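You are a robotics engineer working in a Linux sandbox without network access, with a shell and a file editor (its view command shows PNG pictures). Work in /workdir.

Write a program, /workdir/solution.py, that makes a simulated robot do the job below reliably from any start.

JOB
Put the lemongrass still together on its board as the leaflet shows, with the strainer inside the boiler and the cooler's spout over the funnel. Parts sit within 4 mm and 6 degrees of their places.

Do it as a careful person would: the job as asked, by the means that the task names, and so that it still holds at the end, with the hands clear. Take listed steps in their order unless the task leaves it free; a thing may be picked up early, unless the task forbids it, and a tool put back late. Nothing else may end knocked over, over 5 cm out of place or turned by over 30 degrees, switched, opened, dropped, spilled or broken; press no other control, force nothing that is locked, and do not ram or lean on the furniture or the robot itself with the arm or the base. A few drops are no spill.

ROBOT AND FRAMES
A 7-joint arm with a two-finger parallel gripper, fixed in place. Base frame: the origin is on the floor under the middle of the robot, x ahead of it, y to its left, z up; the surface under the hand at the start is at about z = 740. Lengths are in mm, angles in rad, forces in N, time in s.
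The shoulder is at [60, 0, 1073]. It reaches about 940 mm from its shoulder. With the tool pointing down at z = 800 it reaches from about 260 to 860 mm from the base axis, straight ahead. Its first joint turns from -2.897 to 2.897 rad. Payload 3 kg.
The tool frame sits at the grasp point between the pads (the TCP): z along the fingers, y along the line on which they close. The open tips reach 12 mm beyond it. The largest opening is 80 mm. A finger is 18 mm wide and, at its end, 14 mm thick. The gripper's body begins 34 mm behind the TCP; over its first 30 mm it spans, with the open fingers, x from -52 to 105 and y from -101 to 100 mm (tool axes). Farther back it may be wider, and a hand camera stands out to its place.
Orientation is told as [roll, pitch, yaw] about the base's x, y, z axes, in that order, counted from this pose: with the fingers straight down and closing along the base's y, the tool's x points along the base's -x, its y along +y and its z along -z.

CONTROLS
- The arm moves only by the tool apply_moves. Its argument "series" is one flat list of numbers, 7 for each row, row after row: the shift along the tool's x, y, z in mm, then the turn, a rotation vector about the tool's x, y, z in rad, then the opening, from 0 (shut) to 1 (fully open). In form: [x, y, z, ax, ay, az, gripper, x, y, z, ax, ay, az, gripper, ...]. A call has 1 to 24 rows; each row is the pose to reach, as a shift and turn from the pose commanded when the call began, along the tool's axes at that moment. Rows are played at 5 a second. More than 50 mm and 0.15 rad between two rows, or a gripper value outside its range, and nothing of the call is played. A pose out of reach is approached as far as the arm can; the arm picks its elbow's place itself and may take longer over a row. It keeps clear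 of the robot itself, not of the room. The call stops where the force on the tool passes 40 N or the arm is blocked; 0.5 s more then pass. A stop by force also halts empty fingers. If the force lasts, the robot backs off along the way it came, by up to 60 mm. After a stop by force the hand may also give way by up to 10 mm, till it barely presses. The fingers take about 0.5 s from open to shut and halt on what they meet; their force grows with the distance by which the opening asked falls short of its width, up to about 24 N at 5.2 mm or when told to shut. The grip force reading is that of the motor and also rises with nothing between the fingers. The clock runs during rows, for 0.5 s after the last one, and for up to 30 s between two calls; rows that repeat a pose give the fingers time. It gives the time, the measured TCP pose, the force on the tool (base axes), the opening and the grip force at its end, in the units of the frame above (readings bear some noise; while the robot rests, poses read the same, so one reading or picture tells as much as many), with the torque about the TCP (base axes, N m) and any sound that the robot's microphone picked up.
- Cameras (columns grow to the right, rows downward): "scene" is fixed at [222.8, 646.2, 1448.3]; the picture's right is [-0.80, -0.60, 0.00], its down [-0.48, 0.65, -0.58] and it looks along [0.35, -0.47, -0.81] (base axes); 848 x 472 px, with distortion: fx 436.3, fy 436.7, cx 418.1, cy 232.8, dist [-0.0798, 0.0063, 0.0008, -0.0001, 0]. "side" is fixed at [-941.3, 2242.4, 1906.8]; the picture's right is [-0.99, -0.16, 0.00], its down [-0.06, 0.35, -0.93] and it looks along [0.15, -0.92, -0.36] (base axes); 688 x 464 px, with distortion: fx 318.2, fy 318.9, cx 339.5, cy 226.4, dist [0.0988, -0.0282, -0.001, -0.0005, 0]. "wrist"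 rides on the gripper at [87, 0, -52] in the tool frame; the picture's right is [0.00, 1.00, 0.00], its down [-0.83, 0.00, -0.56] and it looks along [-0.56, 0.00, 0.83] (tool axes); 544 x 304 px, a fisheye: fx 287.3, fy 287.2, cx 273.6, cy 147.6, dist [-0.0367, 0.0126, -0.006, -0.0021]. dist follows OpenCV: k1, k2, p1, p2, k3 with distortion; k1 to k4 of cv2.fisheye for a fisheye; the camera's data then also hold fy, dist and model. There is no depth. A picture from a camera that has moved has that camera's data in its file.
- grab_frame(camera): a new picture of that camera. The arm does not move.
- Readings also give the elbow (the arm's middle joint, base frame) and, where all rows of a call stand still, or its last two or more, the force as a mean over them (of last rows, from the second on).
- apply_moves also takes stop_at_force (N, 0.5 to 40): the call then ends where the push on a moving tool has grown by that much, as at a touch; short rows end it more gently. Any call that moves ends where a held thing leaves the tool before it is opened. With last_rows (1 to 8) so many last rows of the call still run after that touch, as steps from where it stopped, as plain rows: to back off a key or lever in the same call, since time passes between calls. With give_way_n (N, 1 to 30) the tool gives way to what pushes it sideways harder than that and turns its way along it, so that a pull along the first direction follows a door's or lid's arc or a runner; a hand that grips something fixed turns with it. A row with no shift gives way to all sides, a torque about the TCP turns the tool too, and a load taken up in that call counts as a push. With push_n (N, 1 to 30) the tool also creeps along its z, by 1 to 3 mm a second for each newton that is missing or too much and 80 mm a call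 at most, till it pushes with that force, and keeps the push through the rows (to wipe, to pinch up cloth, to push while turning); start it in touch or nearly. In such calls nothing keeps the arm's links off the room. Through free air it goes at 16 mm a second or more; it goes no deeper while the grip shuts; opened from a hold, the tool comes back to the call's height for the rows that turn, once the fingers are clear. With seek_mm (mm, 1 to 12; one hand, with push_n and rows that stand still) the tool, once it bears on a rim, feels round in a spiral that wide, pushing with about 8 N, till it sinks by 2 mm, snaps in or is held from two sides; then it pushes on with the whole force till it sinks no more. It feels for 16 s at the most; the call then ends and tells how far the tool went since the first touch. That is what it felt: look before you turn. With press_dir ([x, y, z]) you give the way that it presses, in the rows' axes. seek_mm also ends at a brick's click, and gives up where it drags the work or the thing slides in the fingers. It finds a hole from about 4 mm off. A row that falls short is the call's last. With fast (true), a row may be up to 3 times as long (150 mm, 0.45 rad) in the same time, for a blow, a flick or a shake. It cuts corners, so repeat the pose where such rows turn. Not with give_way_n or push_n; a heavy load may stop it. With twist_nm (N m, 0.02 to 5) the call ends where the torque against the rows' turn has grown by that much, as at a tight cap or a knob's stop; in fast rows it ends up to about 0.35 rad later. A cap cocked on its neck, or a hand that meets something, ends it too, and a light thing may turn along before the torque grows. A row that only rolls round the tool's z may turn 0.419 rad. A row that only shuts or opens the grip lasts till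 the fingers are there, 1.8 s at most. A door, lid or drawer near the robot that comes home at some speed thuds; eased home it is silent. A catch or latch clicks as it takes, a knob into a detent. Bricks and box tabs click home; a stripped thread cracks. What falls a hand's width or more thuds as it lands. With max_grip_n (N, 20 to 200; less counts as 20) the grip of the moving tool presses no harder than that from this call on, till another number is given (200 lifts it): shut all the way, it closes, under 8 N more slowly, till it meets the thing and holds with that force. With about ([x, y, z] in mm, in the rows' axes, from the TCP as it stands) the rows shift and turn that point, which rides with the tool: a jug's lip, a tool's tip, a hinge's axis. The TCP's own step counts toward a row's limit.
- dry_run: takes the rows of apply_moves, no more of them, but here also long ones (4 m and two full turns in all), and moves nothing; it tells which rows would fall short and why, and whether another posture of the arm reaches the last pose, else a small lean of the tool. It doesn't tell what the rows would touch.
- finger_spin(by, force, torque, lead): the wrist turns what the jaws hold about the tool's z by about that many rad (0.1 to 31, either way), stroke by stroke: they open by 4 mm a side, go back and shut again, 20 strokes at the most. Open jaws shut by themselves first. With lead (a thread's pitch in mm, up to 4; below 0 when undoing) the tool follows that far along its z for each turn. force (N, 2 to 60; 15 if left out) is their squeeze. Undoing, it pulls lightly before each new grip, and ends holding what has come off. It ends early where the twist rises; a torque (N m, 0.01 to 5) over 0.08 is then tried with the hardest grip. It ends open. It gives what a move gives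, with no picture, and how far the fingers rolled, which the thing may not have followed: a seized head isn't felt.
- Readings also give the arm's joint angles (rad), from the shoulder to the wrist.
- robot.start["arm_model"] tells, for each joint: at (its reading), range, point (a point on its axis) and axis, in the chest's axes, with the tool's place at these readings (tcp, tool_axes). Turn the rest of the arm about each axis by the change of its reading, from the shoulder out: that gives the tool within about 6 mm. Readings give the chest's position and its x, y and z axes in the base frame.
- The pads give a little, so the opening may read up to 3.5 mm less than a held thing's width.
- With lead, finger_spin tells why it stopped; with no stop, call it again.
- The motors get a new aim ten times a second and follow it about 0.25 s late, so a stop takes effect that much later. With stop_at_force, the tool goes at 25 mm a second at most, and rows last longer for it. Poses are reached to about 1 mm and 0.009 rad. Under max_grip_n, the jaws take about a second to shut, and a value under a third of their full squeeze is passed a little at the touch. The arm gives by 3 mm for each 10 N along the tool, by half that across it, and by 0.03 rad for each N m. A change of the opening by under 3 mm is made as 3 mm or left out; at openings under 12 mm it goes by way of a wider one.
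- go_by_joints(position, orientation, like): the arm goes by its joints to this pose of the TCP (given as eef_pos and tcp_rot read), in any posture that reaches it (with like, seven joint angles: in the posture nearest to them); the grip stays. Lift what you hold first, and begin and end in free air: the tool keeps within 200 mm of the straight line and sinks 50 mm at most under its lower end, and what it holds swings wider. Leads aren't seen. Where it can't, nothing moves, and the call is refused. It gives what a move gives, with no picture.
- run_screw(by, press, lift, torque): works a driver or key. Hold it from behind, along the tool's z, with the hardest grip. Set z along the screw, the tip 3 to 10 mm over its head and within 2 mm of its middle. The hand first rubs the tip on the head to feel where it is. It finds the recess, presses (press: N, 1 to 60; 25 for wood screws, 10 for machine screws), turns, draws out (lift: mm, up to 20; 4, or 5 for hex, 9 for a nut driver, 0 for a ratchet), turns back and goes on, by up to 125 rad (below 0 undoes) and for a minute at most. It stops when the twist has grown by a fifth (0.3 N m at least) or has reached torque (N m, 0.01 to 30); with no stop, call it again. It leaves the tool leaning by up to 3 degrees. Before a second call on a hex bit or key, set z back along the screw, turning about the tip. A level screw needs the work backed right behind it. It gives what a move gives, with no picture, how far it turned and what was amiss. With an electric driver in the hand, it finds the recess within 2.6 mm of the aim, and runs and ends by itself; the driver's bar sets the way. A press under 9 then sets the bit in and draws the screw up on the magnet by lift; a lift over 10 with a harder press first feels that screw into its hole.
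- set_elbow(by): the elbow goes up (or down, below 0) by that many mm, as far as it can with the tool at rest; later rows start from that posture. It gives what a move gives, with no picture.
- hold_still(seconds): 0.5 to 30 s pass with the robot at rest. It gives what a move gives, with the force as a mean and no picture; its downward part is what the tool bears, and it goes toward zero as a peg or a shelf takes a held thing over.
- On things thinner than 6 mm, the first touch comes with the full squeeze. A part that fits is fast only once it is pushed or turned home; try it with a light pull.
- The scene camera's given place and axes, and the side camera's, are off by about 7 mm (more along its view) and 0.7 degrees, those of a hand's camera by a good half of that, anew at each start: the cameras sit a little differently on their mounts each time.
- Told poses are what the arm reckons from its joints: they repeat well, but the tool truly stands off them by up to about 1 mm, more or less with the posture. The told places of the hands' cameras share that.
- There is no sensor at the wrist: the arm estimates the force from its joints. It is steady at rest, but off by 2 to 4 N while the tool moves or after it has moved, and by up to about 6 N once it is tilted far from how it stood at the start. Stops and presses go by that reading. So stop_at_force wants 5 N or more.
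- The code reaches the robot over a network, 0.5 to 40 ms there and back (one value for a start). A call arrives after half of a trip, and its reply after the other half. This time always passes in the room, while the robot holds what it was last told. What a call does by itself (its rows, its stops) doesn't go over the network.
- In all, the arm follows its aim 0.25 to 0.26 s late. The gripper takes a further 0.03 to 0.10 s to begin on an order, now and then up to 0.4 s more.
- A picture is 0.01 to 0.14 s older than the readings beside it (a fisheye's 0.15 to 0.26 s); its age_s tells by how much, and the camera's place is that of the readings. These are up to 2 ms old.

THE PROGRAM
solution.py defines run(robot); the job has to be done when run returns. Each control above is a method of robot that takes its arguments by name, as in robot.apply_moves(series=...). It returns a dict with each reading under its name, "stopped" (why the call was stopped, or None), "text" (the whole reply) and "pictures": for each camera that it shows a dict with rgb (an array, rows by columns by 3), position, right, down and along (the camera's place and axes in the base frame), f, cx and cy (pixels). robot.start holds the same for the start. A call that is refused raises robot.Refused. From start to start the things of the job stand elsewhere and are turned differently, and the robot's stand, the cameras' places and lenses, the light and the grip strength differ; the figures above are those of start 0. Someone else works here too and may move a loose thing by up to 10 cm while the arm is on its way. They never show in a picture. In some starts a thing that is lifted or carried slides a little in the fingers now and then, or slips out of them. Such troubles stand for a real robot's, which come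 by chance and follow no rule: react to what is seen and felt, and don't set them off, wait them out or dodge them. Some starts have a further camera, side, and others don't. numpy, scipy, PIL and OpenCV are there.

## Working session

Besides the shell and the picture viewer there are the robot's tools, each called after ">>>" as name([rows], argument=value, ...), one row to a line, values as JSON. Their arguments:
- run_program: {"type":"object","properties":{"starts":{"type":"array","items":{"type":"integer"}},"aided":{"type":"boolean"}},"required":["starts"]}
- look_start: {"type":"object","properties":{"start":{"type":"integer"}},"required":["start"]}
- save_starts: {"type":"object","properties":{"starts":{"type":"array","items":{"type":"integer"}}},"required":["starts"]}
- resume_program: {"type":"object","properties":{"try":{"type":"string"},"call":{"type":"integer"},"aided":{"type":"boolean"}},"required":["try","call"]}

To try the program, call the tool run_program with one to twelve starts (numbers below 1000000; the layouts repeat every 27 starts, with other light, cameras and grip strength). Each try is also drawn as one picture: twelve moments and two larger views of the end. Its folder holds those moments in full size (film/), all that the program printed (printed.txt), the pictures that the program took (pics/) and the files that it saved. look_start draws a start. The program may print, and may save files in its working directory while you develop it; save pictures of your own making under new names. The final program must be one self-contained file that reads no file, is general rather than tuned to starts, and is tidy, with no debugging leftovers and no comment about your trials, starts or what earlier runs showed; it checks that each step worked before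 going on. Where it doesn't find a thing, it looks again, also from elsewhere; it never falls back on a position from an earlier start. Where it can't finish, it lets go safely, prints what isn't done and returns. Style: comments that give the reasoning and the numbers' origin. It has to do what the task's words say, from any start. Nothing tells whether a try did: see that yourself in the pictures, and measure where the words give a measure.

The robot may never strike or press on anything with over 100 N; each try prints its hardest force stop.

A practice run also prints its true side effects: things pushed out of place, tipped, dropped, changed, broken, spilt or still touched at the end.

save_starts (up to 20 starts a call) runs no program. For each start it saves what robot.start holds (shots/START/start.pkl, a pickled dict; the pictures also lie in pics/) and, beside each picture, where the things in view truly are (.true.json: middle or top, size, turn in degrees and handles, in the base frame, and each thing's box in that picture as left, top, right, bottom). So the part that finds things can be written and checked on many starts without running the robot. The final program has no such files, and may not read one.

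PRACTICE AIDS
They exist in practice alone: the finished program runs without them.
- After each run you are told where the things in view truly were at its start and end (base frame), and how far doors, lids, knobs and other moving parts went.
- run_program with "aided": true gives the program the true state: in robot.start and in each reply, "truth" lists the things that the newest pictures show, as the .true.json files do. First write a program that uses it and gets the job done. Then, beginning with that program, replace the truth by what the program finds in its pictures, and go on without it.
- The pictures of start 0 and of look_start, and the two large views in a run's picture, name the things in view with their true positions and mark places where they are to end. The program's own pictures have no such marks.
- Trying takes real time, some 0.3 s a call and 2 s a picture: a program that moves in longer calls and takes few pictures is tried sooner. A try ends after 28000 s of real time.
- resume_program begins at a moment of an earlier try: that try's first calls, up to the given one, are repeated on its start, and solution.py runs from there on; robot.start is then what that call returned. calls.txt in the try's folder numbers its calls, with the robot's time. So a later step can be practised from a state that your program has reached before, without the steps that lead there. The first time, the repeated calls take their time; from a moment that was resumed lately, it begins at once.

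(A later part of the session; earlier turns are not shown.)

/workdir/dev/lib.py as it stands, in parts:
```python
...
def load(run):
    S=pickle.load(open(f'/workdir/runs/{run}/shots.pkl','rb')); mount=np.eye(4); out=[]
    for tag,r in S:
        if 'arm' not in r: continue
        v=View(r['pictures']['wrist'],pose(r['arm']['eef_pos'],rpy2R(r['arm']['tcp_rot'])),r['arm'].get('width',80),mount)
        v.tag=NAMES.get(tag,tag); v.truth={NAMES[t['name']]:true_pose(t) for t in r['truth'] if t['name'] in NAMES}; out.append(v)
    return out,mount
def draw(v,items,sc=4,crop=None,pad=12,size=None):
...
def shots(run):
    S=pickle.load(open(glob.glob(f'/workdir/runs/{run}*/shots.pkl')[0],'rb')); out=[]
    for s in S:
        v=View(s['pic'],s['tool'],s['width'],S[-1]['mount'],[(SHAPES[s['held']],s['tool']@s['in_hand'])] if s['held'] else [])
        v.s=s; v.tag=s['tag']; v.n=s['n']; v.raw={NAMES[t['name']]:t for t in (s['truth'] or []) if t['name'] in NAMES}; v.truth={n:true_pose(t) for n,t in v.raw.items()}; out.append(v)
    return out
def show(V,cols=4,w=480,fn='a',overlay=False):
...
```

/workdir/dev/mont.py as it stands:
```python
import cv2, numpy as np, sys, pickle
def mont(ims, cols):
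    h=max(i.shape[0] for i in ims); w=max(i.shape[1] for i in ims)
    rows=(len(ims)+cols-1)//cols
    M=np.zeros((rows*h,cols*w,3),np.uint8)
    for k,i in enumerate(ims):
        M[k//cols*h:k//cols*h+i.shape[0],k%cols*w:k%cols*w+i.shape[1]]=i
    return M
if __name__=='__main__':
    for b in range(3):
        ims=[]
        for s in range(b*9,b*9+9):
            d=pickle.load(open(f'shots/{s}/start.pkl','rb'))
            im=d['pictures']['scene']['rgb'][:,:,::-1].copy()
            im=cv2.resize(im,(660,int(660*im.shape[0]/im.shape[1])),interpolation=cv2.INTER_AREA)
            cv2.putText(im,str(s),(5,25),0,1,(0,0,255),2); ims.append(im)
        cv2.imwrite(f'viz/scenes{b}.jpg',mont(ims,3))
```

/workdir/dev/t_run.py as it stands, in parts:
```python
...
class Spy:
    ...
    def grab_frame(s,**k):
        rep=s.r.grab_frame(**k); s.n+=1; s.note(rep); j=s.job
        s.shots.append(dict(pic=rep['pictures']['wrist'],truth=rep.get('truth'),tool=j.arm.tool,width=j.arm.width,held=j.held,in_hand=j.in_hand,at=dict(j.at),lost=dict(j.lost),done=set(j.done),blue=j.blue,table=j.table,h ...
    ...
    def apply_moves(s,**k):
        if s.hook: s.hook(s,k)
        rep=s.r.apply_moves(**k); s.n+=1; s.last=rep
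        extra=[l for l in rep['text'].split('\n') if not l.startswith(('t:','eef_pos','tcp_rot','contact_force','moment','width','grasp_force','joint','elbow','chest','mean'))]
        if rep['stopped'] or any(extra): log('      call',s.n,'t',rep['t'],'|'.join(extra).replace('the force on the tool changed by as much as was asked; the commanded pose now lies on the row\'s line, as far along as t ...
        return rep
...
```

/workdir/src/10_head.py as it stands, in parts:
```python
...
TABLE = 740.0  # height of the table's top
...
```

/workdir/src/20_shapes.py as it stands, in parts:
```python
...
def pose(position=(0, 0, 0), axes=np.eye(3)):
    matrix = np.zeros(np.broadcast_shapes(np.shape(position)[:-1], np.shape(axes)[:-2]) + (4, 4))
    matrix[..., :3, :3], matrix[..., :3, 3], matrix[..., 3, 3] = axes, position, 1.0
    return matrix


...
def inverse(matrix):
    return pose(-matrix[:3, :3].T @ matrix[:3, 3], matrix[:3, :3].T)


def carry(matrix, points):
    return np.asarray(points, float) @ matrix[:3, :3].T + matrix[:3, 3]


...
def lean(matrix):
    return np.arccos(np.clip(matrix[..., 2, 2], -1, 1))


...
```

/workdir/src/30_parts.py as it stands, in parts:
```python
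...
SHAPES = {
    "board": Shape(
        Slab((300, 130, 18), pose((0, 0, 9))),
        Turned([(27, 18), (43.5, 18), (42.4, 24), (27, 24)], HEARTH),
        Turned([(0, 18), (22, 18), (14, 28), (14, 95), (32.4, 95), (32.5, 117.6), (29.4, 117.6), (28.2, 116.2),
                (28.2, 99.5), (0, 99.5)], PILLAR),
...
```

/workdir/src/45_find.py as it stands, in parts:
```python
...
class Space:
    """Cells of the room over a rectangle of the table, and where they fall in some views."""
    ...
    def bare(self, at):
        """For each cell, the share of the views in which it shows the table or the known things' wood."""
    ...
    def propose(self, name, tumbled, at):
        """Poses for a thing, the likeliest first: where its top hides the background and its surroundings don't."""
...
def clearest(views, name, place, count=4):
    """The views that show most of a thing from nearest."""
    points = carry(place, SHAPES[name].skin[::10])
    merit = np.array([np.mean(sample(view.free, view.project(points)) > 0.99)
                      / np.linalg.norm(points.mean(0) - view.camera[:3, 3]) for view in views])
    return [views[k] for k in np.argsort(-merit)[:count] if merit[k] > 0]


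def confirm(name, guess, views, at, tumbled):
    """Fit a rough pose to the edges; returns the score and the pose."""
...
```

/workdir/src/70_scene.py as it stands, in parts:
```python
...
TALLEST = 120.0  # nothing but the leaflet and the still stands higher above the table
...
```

```bash
cd /workdir/runs; sed -n '/^lamp call/,/TROUBLE 82/p' 015_start1/log.txt | head -16 | cut -c1-150; grep "TROUBLE" 015_start1/log.txt | tail -4 | cut -c1-130; echo; sed -n '/^pipe call/,/TROUBLE 319/p' 015_start10/log.txt | cut -c1-170; echo; sed -n '/^pipe call/,/TROUBLE 319/p' 015_start6/log.txt | grep -v "   call\|hand" | head -16| cut -c1-120
```

```text
lamp call 62 t 152.4 cost 4.6 lean 0 pitch 0 width 50
   locate 64 lamp True 0.79 moved (-0.5 0.7 0.0) err (-0.6 0.7 0.1) tilt 0/0
   locate 66 lamp True 0.79 moved (-0.2 -0.1 0.0) err (-0.8 0.6 0.1) tilt 0/0
   hand 72  0.67 slid (-0.3 0.1 0.1) (-0.0 -0.1 -0.0) err (-0.8 1.6 0.4) tilt 0/0 w 48.8
      call 73 t 179.0 stopped in row 5: the held thing left the tool; the commanded pose is now the measured one F [-0.2, -0.6, 0.2] w 5.0
TROUBLE 73 the arm stopped short (stopped in row 5: the held thing left the tool; the  (417.6 252.6 782.7)
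   back
   hand 75  0.36 slid (0.0 0.0 0.0) (0.0 0.0 0.0) err (-0.0 6.2 20.1) tilt 0/0 w 5.0
      call 77 t 183.2 stopped in row 4: force F [-0.4, 0.4, 0.4] w 5.0
   hand 78  0.35 slid (0.0 0.0 0.0) (0.0 0.0 0.0) err (-0.3 6.4 19.4) tilt 0/0 w 5.0
   lower 19.3
   locate 82 lamp True 0.81 moved (0.4 -5.5 -0.0) err (-0.2 1.0 0.1) tilt 0/0
   lose 82 lamp err (-0.2 1.0 0.1) tilt 0/0
TROUBLE 82 the lamp did not stay where it was put (371.0 233.1 863.1)
lamp call 117 t 265.9 cost 4.6 lean 0 pitch 0 width 50
   locate 120 lamp True 0.72 moved (-0.6 -0.1 0.0) err (-0.8 0.5 0.0) tilt 0/0
TROUBLE 353 the arm stopped short (out of reach) (602.8 208.3 949.4)
TROUBLE 354 the arm stopped short (out of reach) (708.4 103.2 838.9)
TROUBLE 363 the cooler did not stay where it was put (818.6 -90.2 910.9)
TROUBLE 420 the arm stopped short (stopped in row 10: the held thing left the tool; the (737.3 60.5 849.7)

pipe call 299 t 580.9 cost 1.5 lean 15 pitch 15 width 11
   locate 303 pipe True 0.84 moved (1.1 0.0 0.0) err (-0.1 0.3 0.0) yaw -0.6 tilt 0/0
   locate 305 pipe True 0.82 moved (0.8 -0.4 0.0) err (0.7 -0.1 0.0) yaw -0.7 tilt 0/0
   hand 311  0.38 slid (0.0 0.0 0.0) (0.0 0.0 0.0) mid (770.4 383.3 794.0) true (770.0 383.0 794.0) tilt 0/5 w 10.6
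   hand 315  0.42 slid (28.3 -0.1 -10.9) (0.1 60.0 -0.1) mid (503.6 430.9 982.4) true (507.0 432.0 985.0) tilt 57/5 w 10.6
TROUBLE 315 the pipe cannot be put down as it is held (507.4 433.5 990.9)
   back
   hand 318  0.30 slid (0.0 0.0 0.0) (0.0 0.0 0.0) mid (768.7 386.6 791.0) true (770.0 383.0 794.0) tilt 58/5 w 10.6
      call 319 t 619.2 the forearm leant on something, up to 28 N|stops so far: 1|stopped in row 7: the arm was blocked (forearm on something outside); t F [1.1, -2.1, -0
TROUBLE 319 the arm stopped short (stopped in row 7: the arm was blocked (forearm on so (774.6 384.3 810.1)

pipe call 235 t 468.1 cost 0.3 lean 0 pitch 0 width 11
      unwind 238 (-0.6 -0.6 0.5 2.4 0.3 1.2 -0.2) (-0.2 -0.5 0.2 2.4 0.1 1.2 -0.1) None
   locate 240 pipe True 0.89 moved (-0.1 0.4 0.0) err (-0.5 0.6 0.0) yaw -0.2 tilt 0/0
   locate 242 pipe True 0.89 moved (0.2 0.0 0.0) err (-0.3 0.7 0.0) yaw -0.2 tilt 0/0
   locate 252 dome True 0.65 moved (0.1 0.2 -0.0) err (-1.3 0.7 -0.2) tilt 0/0
   locate 252 cooler True 0.69 moved (-0.4 0.1 0.0) err (-1.0 1.4 -0.2) yaw 0.6 tilt 0/0
   lower 12.3
   locate 257 dome True 0.72 moved (0.4 0.2 0.0) err (-0.9 0.8 -0.2) tilt 0/0
   locate 257 cooler True 0.73 moved (0.2 0.0 0.0) err (-0.9 1.4 -0.2) yaw 0.6 tilt 0/0
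   lower 12.9
   lower 13.0
   lower 12.2
   lower 13.2
   lower 12.4
   lower 12.1
   lower 13.2
```

```bash
cd /workdir/runs && sed -n '/^stand call/,/TROUBLE 143/p' 015_start12/log.txt | tail -7| cut -c1-130; sed -n '/^pipe call/,$p' 015_start12/log.txt | grep -v "examine.*misfit [0-2]\.\|unwind\|locate.*True" | head -42 | cut -c1-150
```

```text
    ~~~~~~~~~^^^^^^^^^
  File "solution.py", line 1643, in note
    if s.troubles>7: raise RuntimeError('too many')
                     ^^^^^^^^^^^^^^^^^^^^^^^^^^^^^^
RuntimeError: too many

end 5 t 2222.9 cpu 206
pipe call 328 t 663.3 cost 0.3 lean 0 pitch 0 width 11
   hand 339  0.67 slid (0.2 -0.1 -0.4) (-0.1 -0.0 0.1) mid (653.1 30.0 794.8) true (652.0 24.0 796.0) tilt 0/52 w 10.8
   hand 343  0.30 slid (0.0 0.0 0.0) (0.0 0.0 0.0) mid (490.5 331.2 984.7) true (496.0 334.0 985.0) tilt 0/48 w 10.8
      call 346 t 697.8 stopped in row 14: force F [0.9, -1.4, 0.2] w 10.8
   lower -4.0
   locate 350 pipe False 0.09 moved (0.0 0.0 0.0) mid (490.2 331.7 957.6) true (667.0 424.0 747.0) tilt 0/90
   lose 350 pipe mid (490.2 331.7 957.6) true (667.0 424.0 747.0) tilt 0/90
TROUBLE 350 the pipe did not stay where it was put (489.6 331.2 1036.5)
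   examine 376 strainer -1.00 misfit 3.3 0.0 err (3.3 0.7 -0.9) tilt 0/0
   examine 376 bottle 0.20 misfit 4.5 9.7 err (-4.5 -1.9 -0.4) tilt 10/0
   seek 413 pipe 0.61 mid (607.4 735.2 749.7) true (667.0 424.0 747.0) tilt 93/90
cooler call 413 t 848.2 cost 0.3 lean 0 pitch 0 width 54
   hand 424  0.60 slid (-0.3 0.1 -0.9) (0.0 -0.1 -0.0) err (-0.3 0.1 1.1) yaw -0.5 tilt 0/1 w 53.5
   aside
   hand 429  0.64 slid (-0.3 0.1 0.2) (-0.1 -0.1 0.2) err (0.0 0.2 0.6) yaw -0.8 tilt 0/0 w 53.5
      call 432 t 888.2 stopped in row 8: force F [0.2, -2.4, -0.9] w 53.5
   lower 0.5
   rel (-304.0 66.5 0.0) yaw -2
funnel call 436 t 892.2 cost 1.3 lean 0 pitch 0 width 40
   hand 446  0.77 slid (-0.1 0.0 -0.0) (-0.1 -0.0 0.0) err (0.2 0.5 0.2) tilt 0/0 w 39.1
   aside
   hand 449  0.65 slid (0.0 0.0 0.0) (-0.1 0.1 -0.1) err (-0.5 -0.5 0.7) tilt 0/0 w 39.1
      call 452 t 914.0 stopped in row 9: force F [0.5, -2.5, 0.6] w 39.1
   lower 0.1
   rel (237.5 -128.6 0.0) yaw -26
   lose 470 bottle err (-3.5 -1.9 -0.4) tilt 10/0
TROUBLE 470 the bottle is not where it was (587.7 236.4 911.7)
   examine 498 strainer -1.00 misfit 3.3 0.0 err (3.3 0.8 -0.9) tilt 0/0
   seek 512 bottle 0.54 err (1.7 0.5 -0.1) tilt 0/0
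funnel call 512 t 1053.1 cost 1.2 lean 10 pitch 10 width 40
   hand 524  0.75 slid (0.1 0.3 -0.0) (-0.0 0.0 0.2) err (1.0 0.4 -0.1) tilt 0/0 w 39.1
   hand 527  0.53 slid (-0.1 0.3 0.3) (-0.0 -0.2 0.0) err (2.0 0.0 0.3) tilt 0/0 w 38.9
      call 530 t 1091.0 stopped in row 10: force F [-0.1, -3.2, 1.7] w 38.6
   lower 0.1
   rel (112.5 -0.4 61.0) yaw -47
   study 549 cooler 0.69 err (0.2 -0.8 0.0) yaw 0.3 tilt 0/0
cooler call 549 t 1133.5 cost 0.3 lean 0 pitch 0 width 54
   hand 559  0.86 slid (-0.1 -0.1 0.2) (0.1 -0.0 -0.0) err (-0.4 0.1 0.4) yaw 0.3 tilt 0/0 w 53.5
   hand 563  0.80 slid (0.3 0.0 -0.0) (-0.1 0.2 -0.0) err (0.1 -0.2 -0.1) yaw -0.1 tilt 0/0 w 53.5
      call 566 t 1164.8 stopped in row 9: force F [0.2, -2.8, -1.4] w 53.5
   lower -0.1
   rel (39.7 -0.8 100.0) yaw 0
```

```bash
cd /workdir/dev && cat > t_c.py <<'E'
from lib import *
V=[]
for r,ns in ('015_start12',(330,345)),('015_start10',(300,316)),('015_start6',(238,253)):
    W=[v for v in shots(r) if ns[0]<=v.n<=ns[1]][:5]; V+=W[1:5]
    print(r,[(v.n,v.raw['pipe']['tilt'],v.raw['pipe']['centre'],np.round(v.tool[:3,3],1).tolist()) for v in W[1:] if 'pipe' in v.raw])
show(V,4,400)
E
python3 t_c.py; grep -A3 "call 35[34]" ../runs/015_start1/log.txt | cut -c1-220;  grep -B6 "TROUBLE 353" ../runs/015_start1/log.txt | cut -c1-150; grep -B3 "TROUBLE 143" ../runs/015_start12/log.txt | cut -c1-150
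```

```text
015_start12 [(333, 0, [652.0, 30.0, 769.0], [653.0, 30.7, 834.0]), (337, 51, [652.0, 24.0, 771.0], [653.0, 30.5, 772.7]), (339, 52, [652.0, 24.0, 796.0], [653.2, 30.2, 798.1]), (343, 48, [496.0, 334.0, 985.0], [490.3, 331.1, 988.0])]
015_start10 [(305, 0, [770.0, 383.0, 769.0], [759.4, 372.7, 831.4]), (309, 5, [770.0, 384.0, 769.0], [771.9, 383.5, 774.5]), (311, 5, [770.0, 383.0, 794.0], [771.1, 383.3, 799.3]), (315, 5, [507.0, 432.0, 985.0], [507.4, 433.5, 990.9])]
015_start6 [(242, 0, [649.0, -13.0, 769.0], [648.3, -11.9, 834.3]), (246, 13, [650.0, -14.0, 769.0], [649.2, -12.7, 774.3]), (248, 13, [650.0, -15.0, 793.0], [649.5, -13.3, 798.2]), (252, 13, [572.0, 320.0, 985.0], [570.4, 321.5, 990.1])]
      unwind 329 (-0.5 -0.6 0.7 2.4 0.4 1.3 -0.4) (0.0 -0.5 0.2 2.4 0.1 1.2 -0.1) None
   study 340 cooler 0.74 err (0.1 0.4 0.0) yaw -0.2 tilt 0/0
cooler call 340 t 678.0 cost 0.4 lean 0 pitch 0 width 54
   locate 342 cooler True 0.69 moved (-0.4 0.2 -0.0) err (-0.2 0.5 -0.0) yaw 0.6 tilt 0/0
   locate 344 cooler True 0.72 moved (-0.1 0.2 -0.0) err (-0.3 0.8 -0.0) yaw 0.6 tilt 0/0
   hand 350  0.85 slid (0.1 0.3 -0.2) (-0.0 -0.0 -0.1) err (-0.1 1.5 0.2) yaw -0.3 tilt 0/0 w 54.0
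TROUBLE 353 the arm stopped short (out of reach) (602.8 208.3 949.4)
   lower -0.9
   locate 143 stand False 0.29 moved (0.0 0.0 0.0) err (1.1 -1.1 0.1) tilt 0/0
   lose 143 stand err (1.1 -1.1 0.1) tilt 0/0
TROUBLE 143 the stand did not stay where it was put (456.4 418.4 875.4)
```

View /workdir/viz/a.jpg

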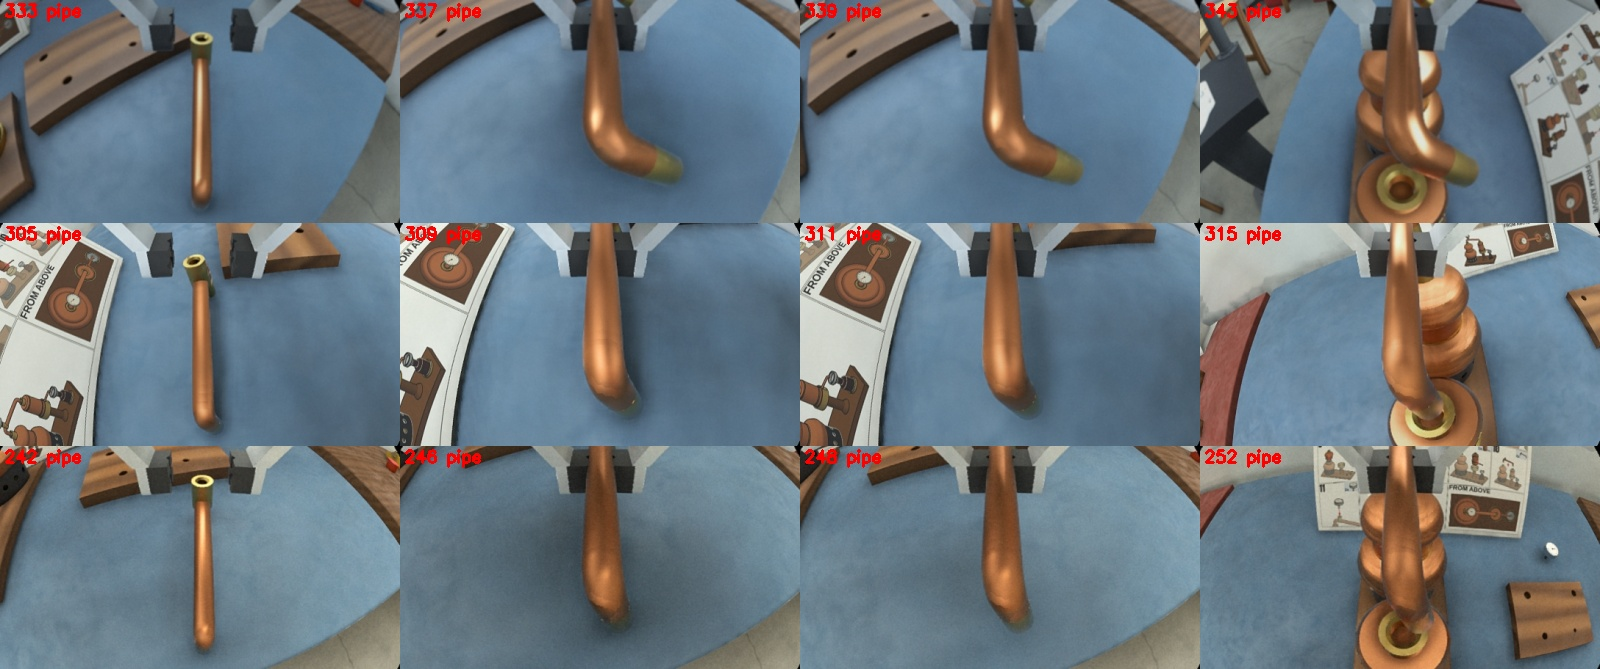

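```bash
cd /workdir && sed -n '333,339p' runs/015_start12/calls.txt | cut -c1-200; cd dev; python3 - <<'E'
from lib import *
for f in sorted(glob.glob('/workdir/runs/01[2-5]*/shots.pkl')):
    S=pickle.load(open(f,'rb')); out=[]
    for a,b in zip(S,S[1:]):
        if b['tag']=='pipe' and a['width']>20 and b['width']<17:
            t=[t for t in b['truth'] if t['name']=='copper pipe']; u=[t for t in a['truth'] if t['name']=='copper pipe']
            if t and u: out.append(f"w{b['width']} tilt {t[0]['tilt']} off {np.round(carry(inverse(b['tool']),u[0]['centre']),1)} z{u[0]['centre'][2]:.0f}")
    print(f.split('/')[3],out)
E
```

```text
333 674.4 s grab_frame
334 675.9 s apply_moves
335 677.6 s apply_moves
336 678.9 s apply_moves
337 678.9 s grab_frame
338 680.5 s apply_moves
339 680.5 s grab_frame
012_start11 ['w10.9 tilt 0 off [ 0.9 -0.1 51. ] z769']
012_start13 []
012_start14 []
012_start16 ['w10.8 tilt 1 off [10.7  0.1 51.1] z769']
012_start17 []
012_start18 ['w10.6 tilt 2 off [-0.6 -1.6 50.8] z769']
012_start7 ['w10.9 tilt 2 off [ 0.5  0.3 51.2] z769']
012_start9 []
013_start0 ['w11.2 tilt 0 off [-0.2 -0.   6.1] z773']
013_start21 ['w10.8 tilt 1 off [-0.2  0.7  5.9] z769']
014_start1 ['w11.2 tilt 1 off [-0.9  3.1 11.2] z773']
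014_start2 ['w15.1 tilt 0 off [22.8  9.5 40.8] z769']
014_start4 ['w10.8 tilt 1 off [ 0.2 -0.3  5.3] z769']
014_start5 ['w14.5 tilt 1 off [14.1 41.5 26.2] z769']
014_start6 ['w10.8 tilt 1 off [-1.  -0.2  5.8] z769']
014_start8 ['w11.0 tilt 3 off [-0.1 -0.8  4.8] z769']
015_start1 []
015_start10 ['w10.6 tilt 5 off [ 1.  -3.1  4.9] z769']
015_start12 ['w10.8 tilt 51 off [ 1.1 -0.4  3.7] z769']
015_start2 ['w15.8 tilt 0 off [23.2  9.9 38.4] z769', 'w10.7 tilt 4 off [ 1.  -0.8  5.2] z769']
015_start5 ['w14.5 tilt 0 off [12.4 40.9 27.9] z769', 'w11.5 tilt 1 off [2.  1.  5.3] z769']
015_start6 ['w10.8 tilt 13 off [ 0.3 -0.2  5.3] z769', 'w14.2 tilt 90 off [-27.8 -41.3  13.1] z747']
```

```bash
cd /workdir && cat > solution.py <<'E'
def run(robot):
    def tilt():
        r=robot.grab_frame(camera='wrist'); t=[t for t in r['truth'] if t['name']=='copper pipe']
        return (t[0]['tilt'],t[0]['centre']) if t else None
    print(robot.start['width'],robot.start['contact_force'],tilt())
    for seq in ([20],[16],[13],[0],[29],[0],[29],[0],[29],[0]):
        r=robot.apply_moves(series=[x for w in seq*3 for x in (0,0,0,0,0,0,w/80)])
        print(seq,r['width'],r['grasp_force'],r['contact_force'],tilt())
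E
```

```text
(no output)
```

>>> resume_program(try="015_start12", call=335, aided=true)

```text
start 12: the program ran to its end; ended at 691 s after 21 calls; force stops 0; side effects: none; picture: runs/016_start12/film.png
truly, at the start (base frame, mm): still board middle [506.0, 315.0, 799.0], turned -43.0 degrees; spirit lamp middle [525.0, 546.0, 758.0], turned 43.0 degrees; black pot stand middle [210.0, 452.0, 764.0], turned 178.0 degrees; copper boiler middle [367.0, 496.0, 780.0], turned -49.0 degrees; lemongrass strainer middle [309.0, 329.0, 771.0], turned -163.0 degrees; copper dome middle [346.0, 717.0, 781.0], turned 108.0 degrees; amber bottle middle [436.0, 149.0, 769.0], turned -177.0 degrees; small funnel middle [601.0, 377.0, 758.0], turned -24.0 degrees; copper cooler middle [385.0, 243.0, 791.0], turned 135.0 degrees; copper pipe middle [652.0, 30.0, 769.0], turned -173.0 degrees; thermometer middle [656.0, 432.0, 756.0], turned 107.0 degrees; drilled block middle [732.0, 166.0, 748.0], turned -45.0 degrees
truly, at the end (base frame, mm): still board middle [506.0, 315.0, 799.0], turned -43.0 degrees; spirit lamp middle [445.0, 373.0, 776.0], turned 0.0 degrees; black pot stand middle [445.0, 374.0, 782.0], turned -179.0 degrees; copper boiler middle [446.0, 374.0, 839.0], turned -47.0 degrees; lemongrass strainer middle [446.0, 374.0, 870.0], turned -162.0 degrees; copper dome middle [444.0, 375.0, 902.0], turned 110.0 degrees; copper cooler middle [554.0, 271.0, 891.0], turned -43.0 degrees; copper pipe middle [655.0, 21.0, 747.0], turned 177.0 degrees; thermometer middle [202.0, 625.0, 757.0], turned 107.0 degrees; drilled block middle [732.0, 166.0, 748.0], turned -45.0 degrees
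29.3 [0.3, -3.9, 0.3] (0, [652.0, 30.0, 769.0])
[20] 20.4 0.1 [0.4, -3.9, 0.2] (0, [652.0, 30.0, 769.0])
[16] 16.3 0.0 [0.5, -3.9, 0.2] (0, [652.0, 30.0, 769.0])
[13] 13.2 0.1 [0.4, -3.9, 0.3] (0, [652.0, 30.0, 769.0])
[0] 10.8 31.0 [0.4, -3.9, 0.2] (55, [652.0, 24.0, 771.0])
[29] 28.8 0.1 [0.5, -3.1, 0.1] (90, [655.0, 21.0, 747.0])
[0] 0.0 24.0 [0.6, -3.1, 0.1] (90, [655.0, 21.0, 747.0])
[29] 29.0 0.0 [0.4, -3.2, 0.1] (90, [655.0, 21.0, 747.0])
[0] 0.0 24.4 [0.5, -3.1, 0.1] (90, [655.0, 21.0, 747.0])
[29] 29.0 0.1 [0.5, -3.1, 0.1] (90, [655.0, 21.0, 747.0])
[0] 0.0 24.1 [0.5, -3.1, 0.1] (90, [655.0, 21.0, 747.0])
```

```bash
cd /workdir && cat > solution.py <<'E'
def run(robot):
    def tilt():
        r=robot.grab_frame(camera='wrist'); t=[t for t in r['truth'] if t['name']=='copper pipe']
        return (t[0]['tilt'],t[0]['centre'][2]) if t else None
    at=0
    for up in (4.3,5.3,6.3,7.3,8.3,9.3,3.3,2.3,-2,-3,-4,1.3,-1,0):
        r=robot.apply_moves(series=[0,0,-(up-at),0,0,0,29/80]*3); at=up; z=r['eef_pos'][2]
        r=robot.apply_moves(series=[0,0,0,0,0,0,0]*3); t=tilt()
        print(z,r['width'],r['eef_pos'][2],t,end=' | ')
        if t[0]>10: break
        robot.apply_moves(series=[0,0,0,0,0,0,29/80]*3)
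E
```

```text
(no output)
```

>>> resume_program(try="015_start12", call=335, aided=true)

```text
start 12: the program ran to its end; ended at 714 s after 39 calls; force stops 0; side effects: none; picture: runs/017_start12/film.png
truly, at the start (base frame, mm): still board middle [506.0, 315.0, 799.0], turned -43.0 degrees; spirit lamp middle [525.0, 546.0, 758.0], turned 43.0 degrees; black pot stand middle [210.0, 452.0, 764.0], turned 178.0 degrees; copper boiler middle [367.0, 496.0, 780.0], turned -49.0 degrees; lemongrass strainer middle [309.0, 329.0, 771.0], turned -163.0 degrees; copper dome middle [346.0, 717.0, 781.0], turned 108.0 degrees; amber bottle middle [436.0, 149.0, 769.0], turned -177.0 degrees; small funnel middle [601.0, 377.0, 758.0], turned -24.0 degrees; copper cooler middle [385.0, 243.0, 791.0], turned 135.0 degrees; copper pipe middle [652.0, 30.0, 769.0], turned -173.0 degrees; thermometer middle [656.0, 432.0, 756.0], turned 107.0 degrees; drilled block middle [732.0, 166.0, 748.0], turned -45.0 degrees
truly, at the end (base frame, mm): still board middle [506.0, 315.0, 799.0], turned -43.0 degrees; black pot stand middle [445.0, 374.0, 782.0], turned -179.0 degrees; copper boiler middle [446.0, 374.0, 839.0], turned -47.0 degrees; copper dome middle [444.0, 375.0, 902.0], turned 110.0 degrees; copper cooler middle [554.0, 271.0, 891.0], turned -43.0 degrees; copper pipe middle [646.0, 10.0, 747.0], turned 168.0 degrees; thermometer middle [202.0, 625.0, 757.0], turned 107.0 degrees; drilled block middle [732.0, 166.0, 748.0], turned -45.0 degrees
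777.6 10.8 777.8 (1, 769.0) | 779.2 10.8 779.2 (1, 769.0) | 780.0 10.8 780.0 (2, 769.0) | 781.1 10.8 781.1 (3, 769.0) | 782.0 10.8 782.0 (2, 769.0) | 782.8 11.0 782.8 (3, 769.0) | 776.8 11.0 776.9 (3, 769.0) | 776.0 10.8 776.1 (4, 769.0) | 771.5 0.0 771.3 (9, 776.0) | 770.3 0.0 770.3 (90, 747.0) |
```

```bash
cd /workdir/dev && cat > t_c.py <<'E'
from lib import *
V=shots('015_start12'); ims=[]
k=[i for i,v in enumerate(V) if v.n>413][0]; p=V[k].s['at']['pipe']; W=[v for v in V if v.tag=='seek pipe' and v.n<=413]
print(len(W),[v.n for v in W])
for v in clearest(W,'pipe',p)[:2]: ims.append(draw(v,[(SHAPES['pipe'],p,[])],sc=0.9,crop=[0,0,544,304]))
t=V[k-1]
for r,n,name in ('015_start12',64,'funnel'),('015_start5',70,'pipe'):
    v=[v for v in shots(r) if v.n==n][0]; at=v.s['at']; th=[(SHAPES[o],at[o]) for o in at]
    ims.append(draw(v,[(SHAPES[name],at[name],th)],sc=0.9,crop=[0,0,544,304]))
cv2.imwrite('/workdir/viz/a.jpg',mont(ims,2))
E
python3 t_c.py
```

```text
15 [380, 382, 384, 387, 391, 393, 395, 397, 399, 401, 405, 407, 409, 411, 413]
```

View /workdir/viz/a.jpg

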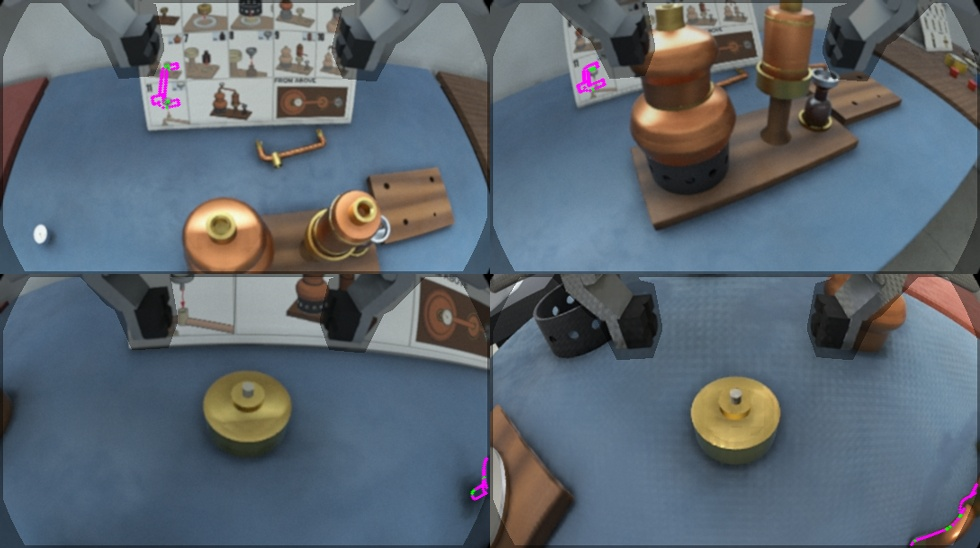

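```bash
cd /workdir/dev && cat > t_c.py <<'E'
from lib import *
import time
V=shots('015_start12'); W=[v for v in V if v.tag=='seek pipe' and v.n<=413]; s=W[-1].s; at=s['at']
T=np.array([667,424,747.])
for views,frame,half in (W[:4],pose((490,331,TABLE),s['table'][:3,:3]),np.full(2,210)),(W[:10],s['table'],s['half']):
    t0=time.time(); sp=Space(views,s['blue'],frame,half,TALLEST); P=list(itertools.islice(sp.propose('pipe',True,at),400)); t1=time.time()
    d=[np.linalg.norm(carry(p,SHAPES['pipe'].middle)-T) for p in P]
    good=[k for k in range(len(P)) if d[k]<25]; print(len(P),good[:8],'%.0f'%(t1-t0))
    for k in good[:4]:
        sc,p=confirm('pipe',P[k],views,at,True); print('  ',k,'%.2f'%sc,np.round(carry(P[k],SHAPES['pipe'].middle)),round(np.degrees(lean(P[k]))),np.round(carry(p,SHAPES['pipe'].middle)))
    print([tuple(np.round(carry(p,SHAPES['pipe'].middle)).astype(int).tolist()) for p in P[:40:4]])
    b=sp.bare(at); cv2.imwrite(f'/workdir/viz/b{len(views)}.png',cv2.resize((np.hstack([b[1],b[4]]).clip(0,1)*255).astype(np.uint8),None,fx=3,fy=3))
a,b=cv2.imread('/workdir/viz/b4.png'),cv2.imread('/workdir/viz/b10.png'); H=np.zeros((b.shape[0],a.shape[1]+b.shape[1]+10,3),np.uint8); H[:a.shape[0],:a.shape[1]]=a; H[:,-b.shape[1]:]=b; cv2.imwrite('/workdir/viz/a.jpg',cv2.resize(H,None,fx=.7,fy=.7))
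E
python3 t_c.py
```

```text
400 [0, 1, 2, 3, 4, 5, 6, 7] 3
   0 0.35 [667. 423. 748.] 90 [670. 430. 745.]
   1 0.22 [663. 419. 753.] 75 [665. 420. 752.]
   2 0.24 [670. 419. 748.] 90 [667. 416. 748.]
   3 0.27 [663. 419. 753.] 75 [668. 424. 750.]
[(667, 423, 748), (670, 419, 755), (670, 405, 748), (653, 416, 773), (494, 412, 769), (667, 402, 753), (490, 402, 773), (653, 416, 773), (564, 285, 766), (564, 285, 771)]
400 [0, 1, 2, 3, 4, 5, 8, 10] 5
   0 0.38 [666. 424. 748.] 90 [668. 425. 745.]
   1 0.24 [663. 420. 753.] 75 [666. 422. 750.]
   2 0.21 [670. 420. 748.] 90 [668. 421. 747.]
   3 0.29 [663. 420. 755.] 105 [666. 424. 753.]
[(666, 424, 748), (663, 420, 753), (673, 402, 748), (648, 413, 771), (659, 402, 753), (656, 399, 766), (648, 399, 773), (638, 402, 771), (571, 279, 766), (564, 286, 773)]
```

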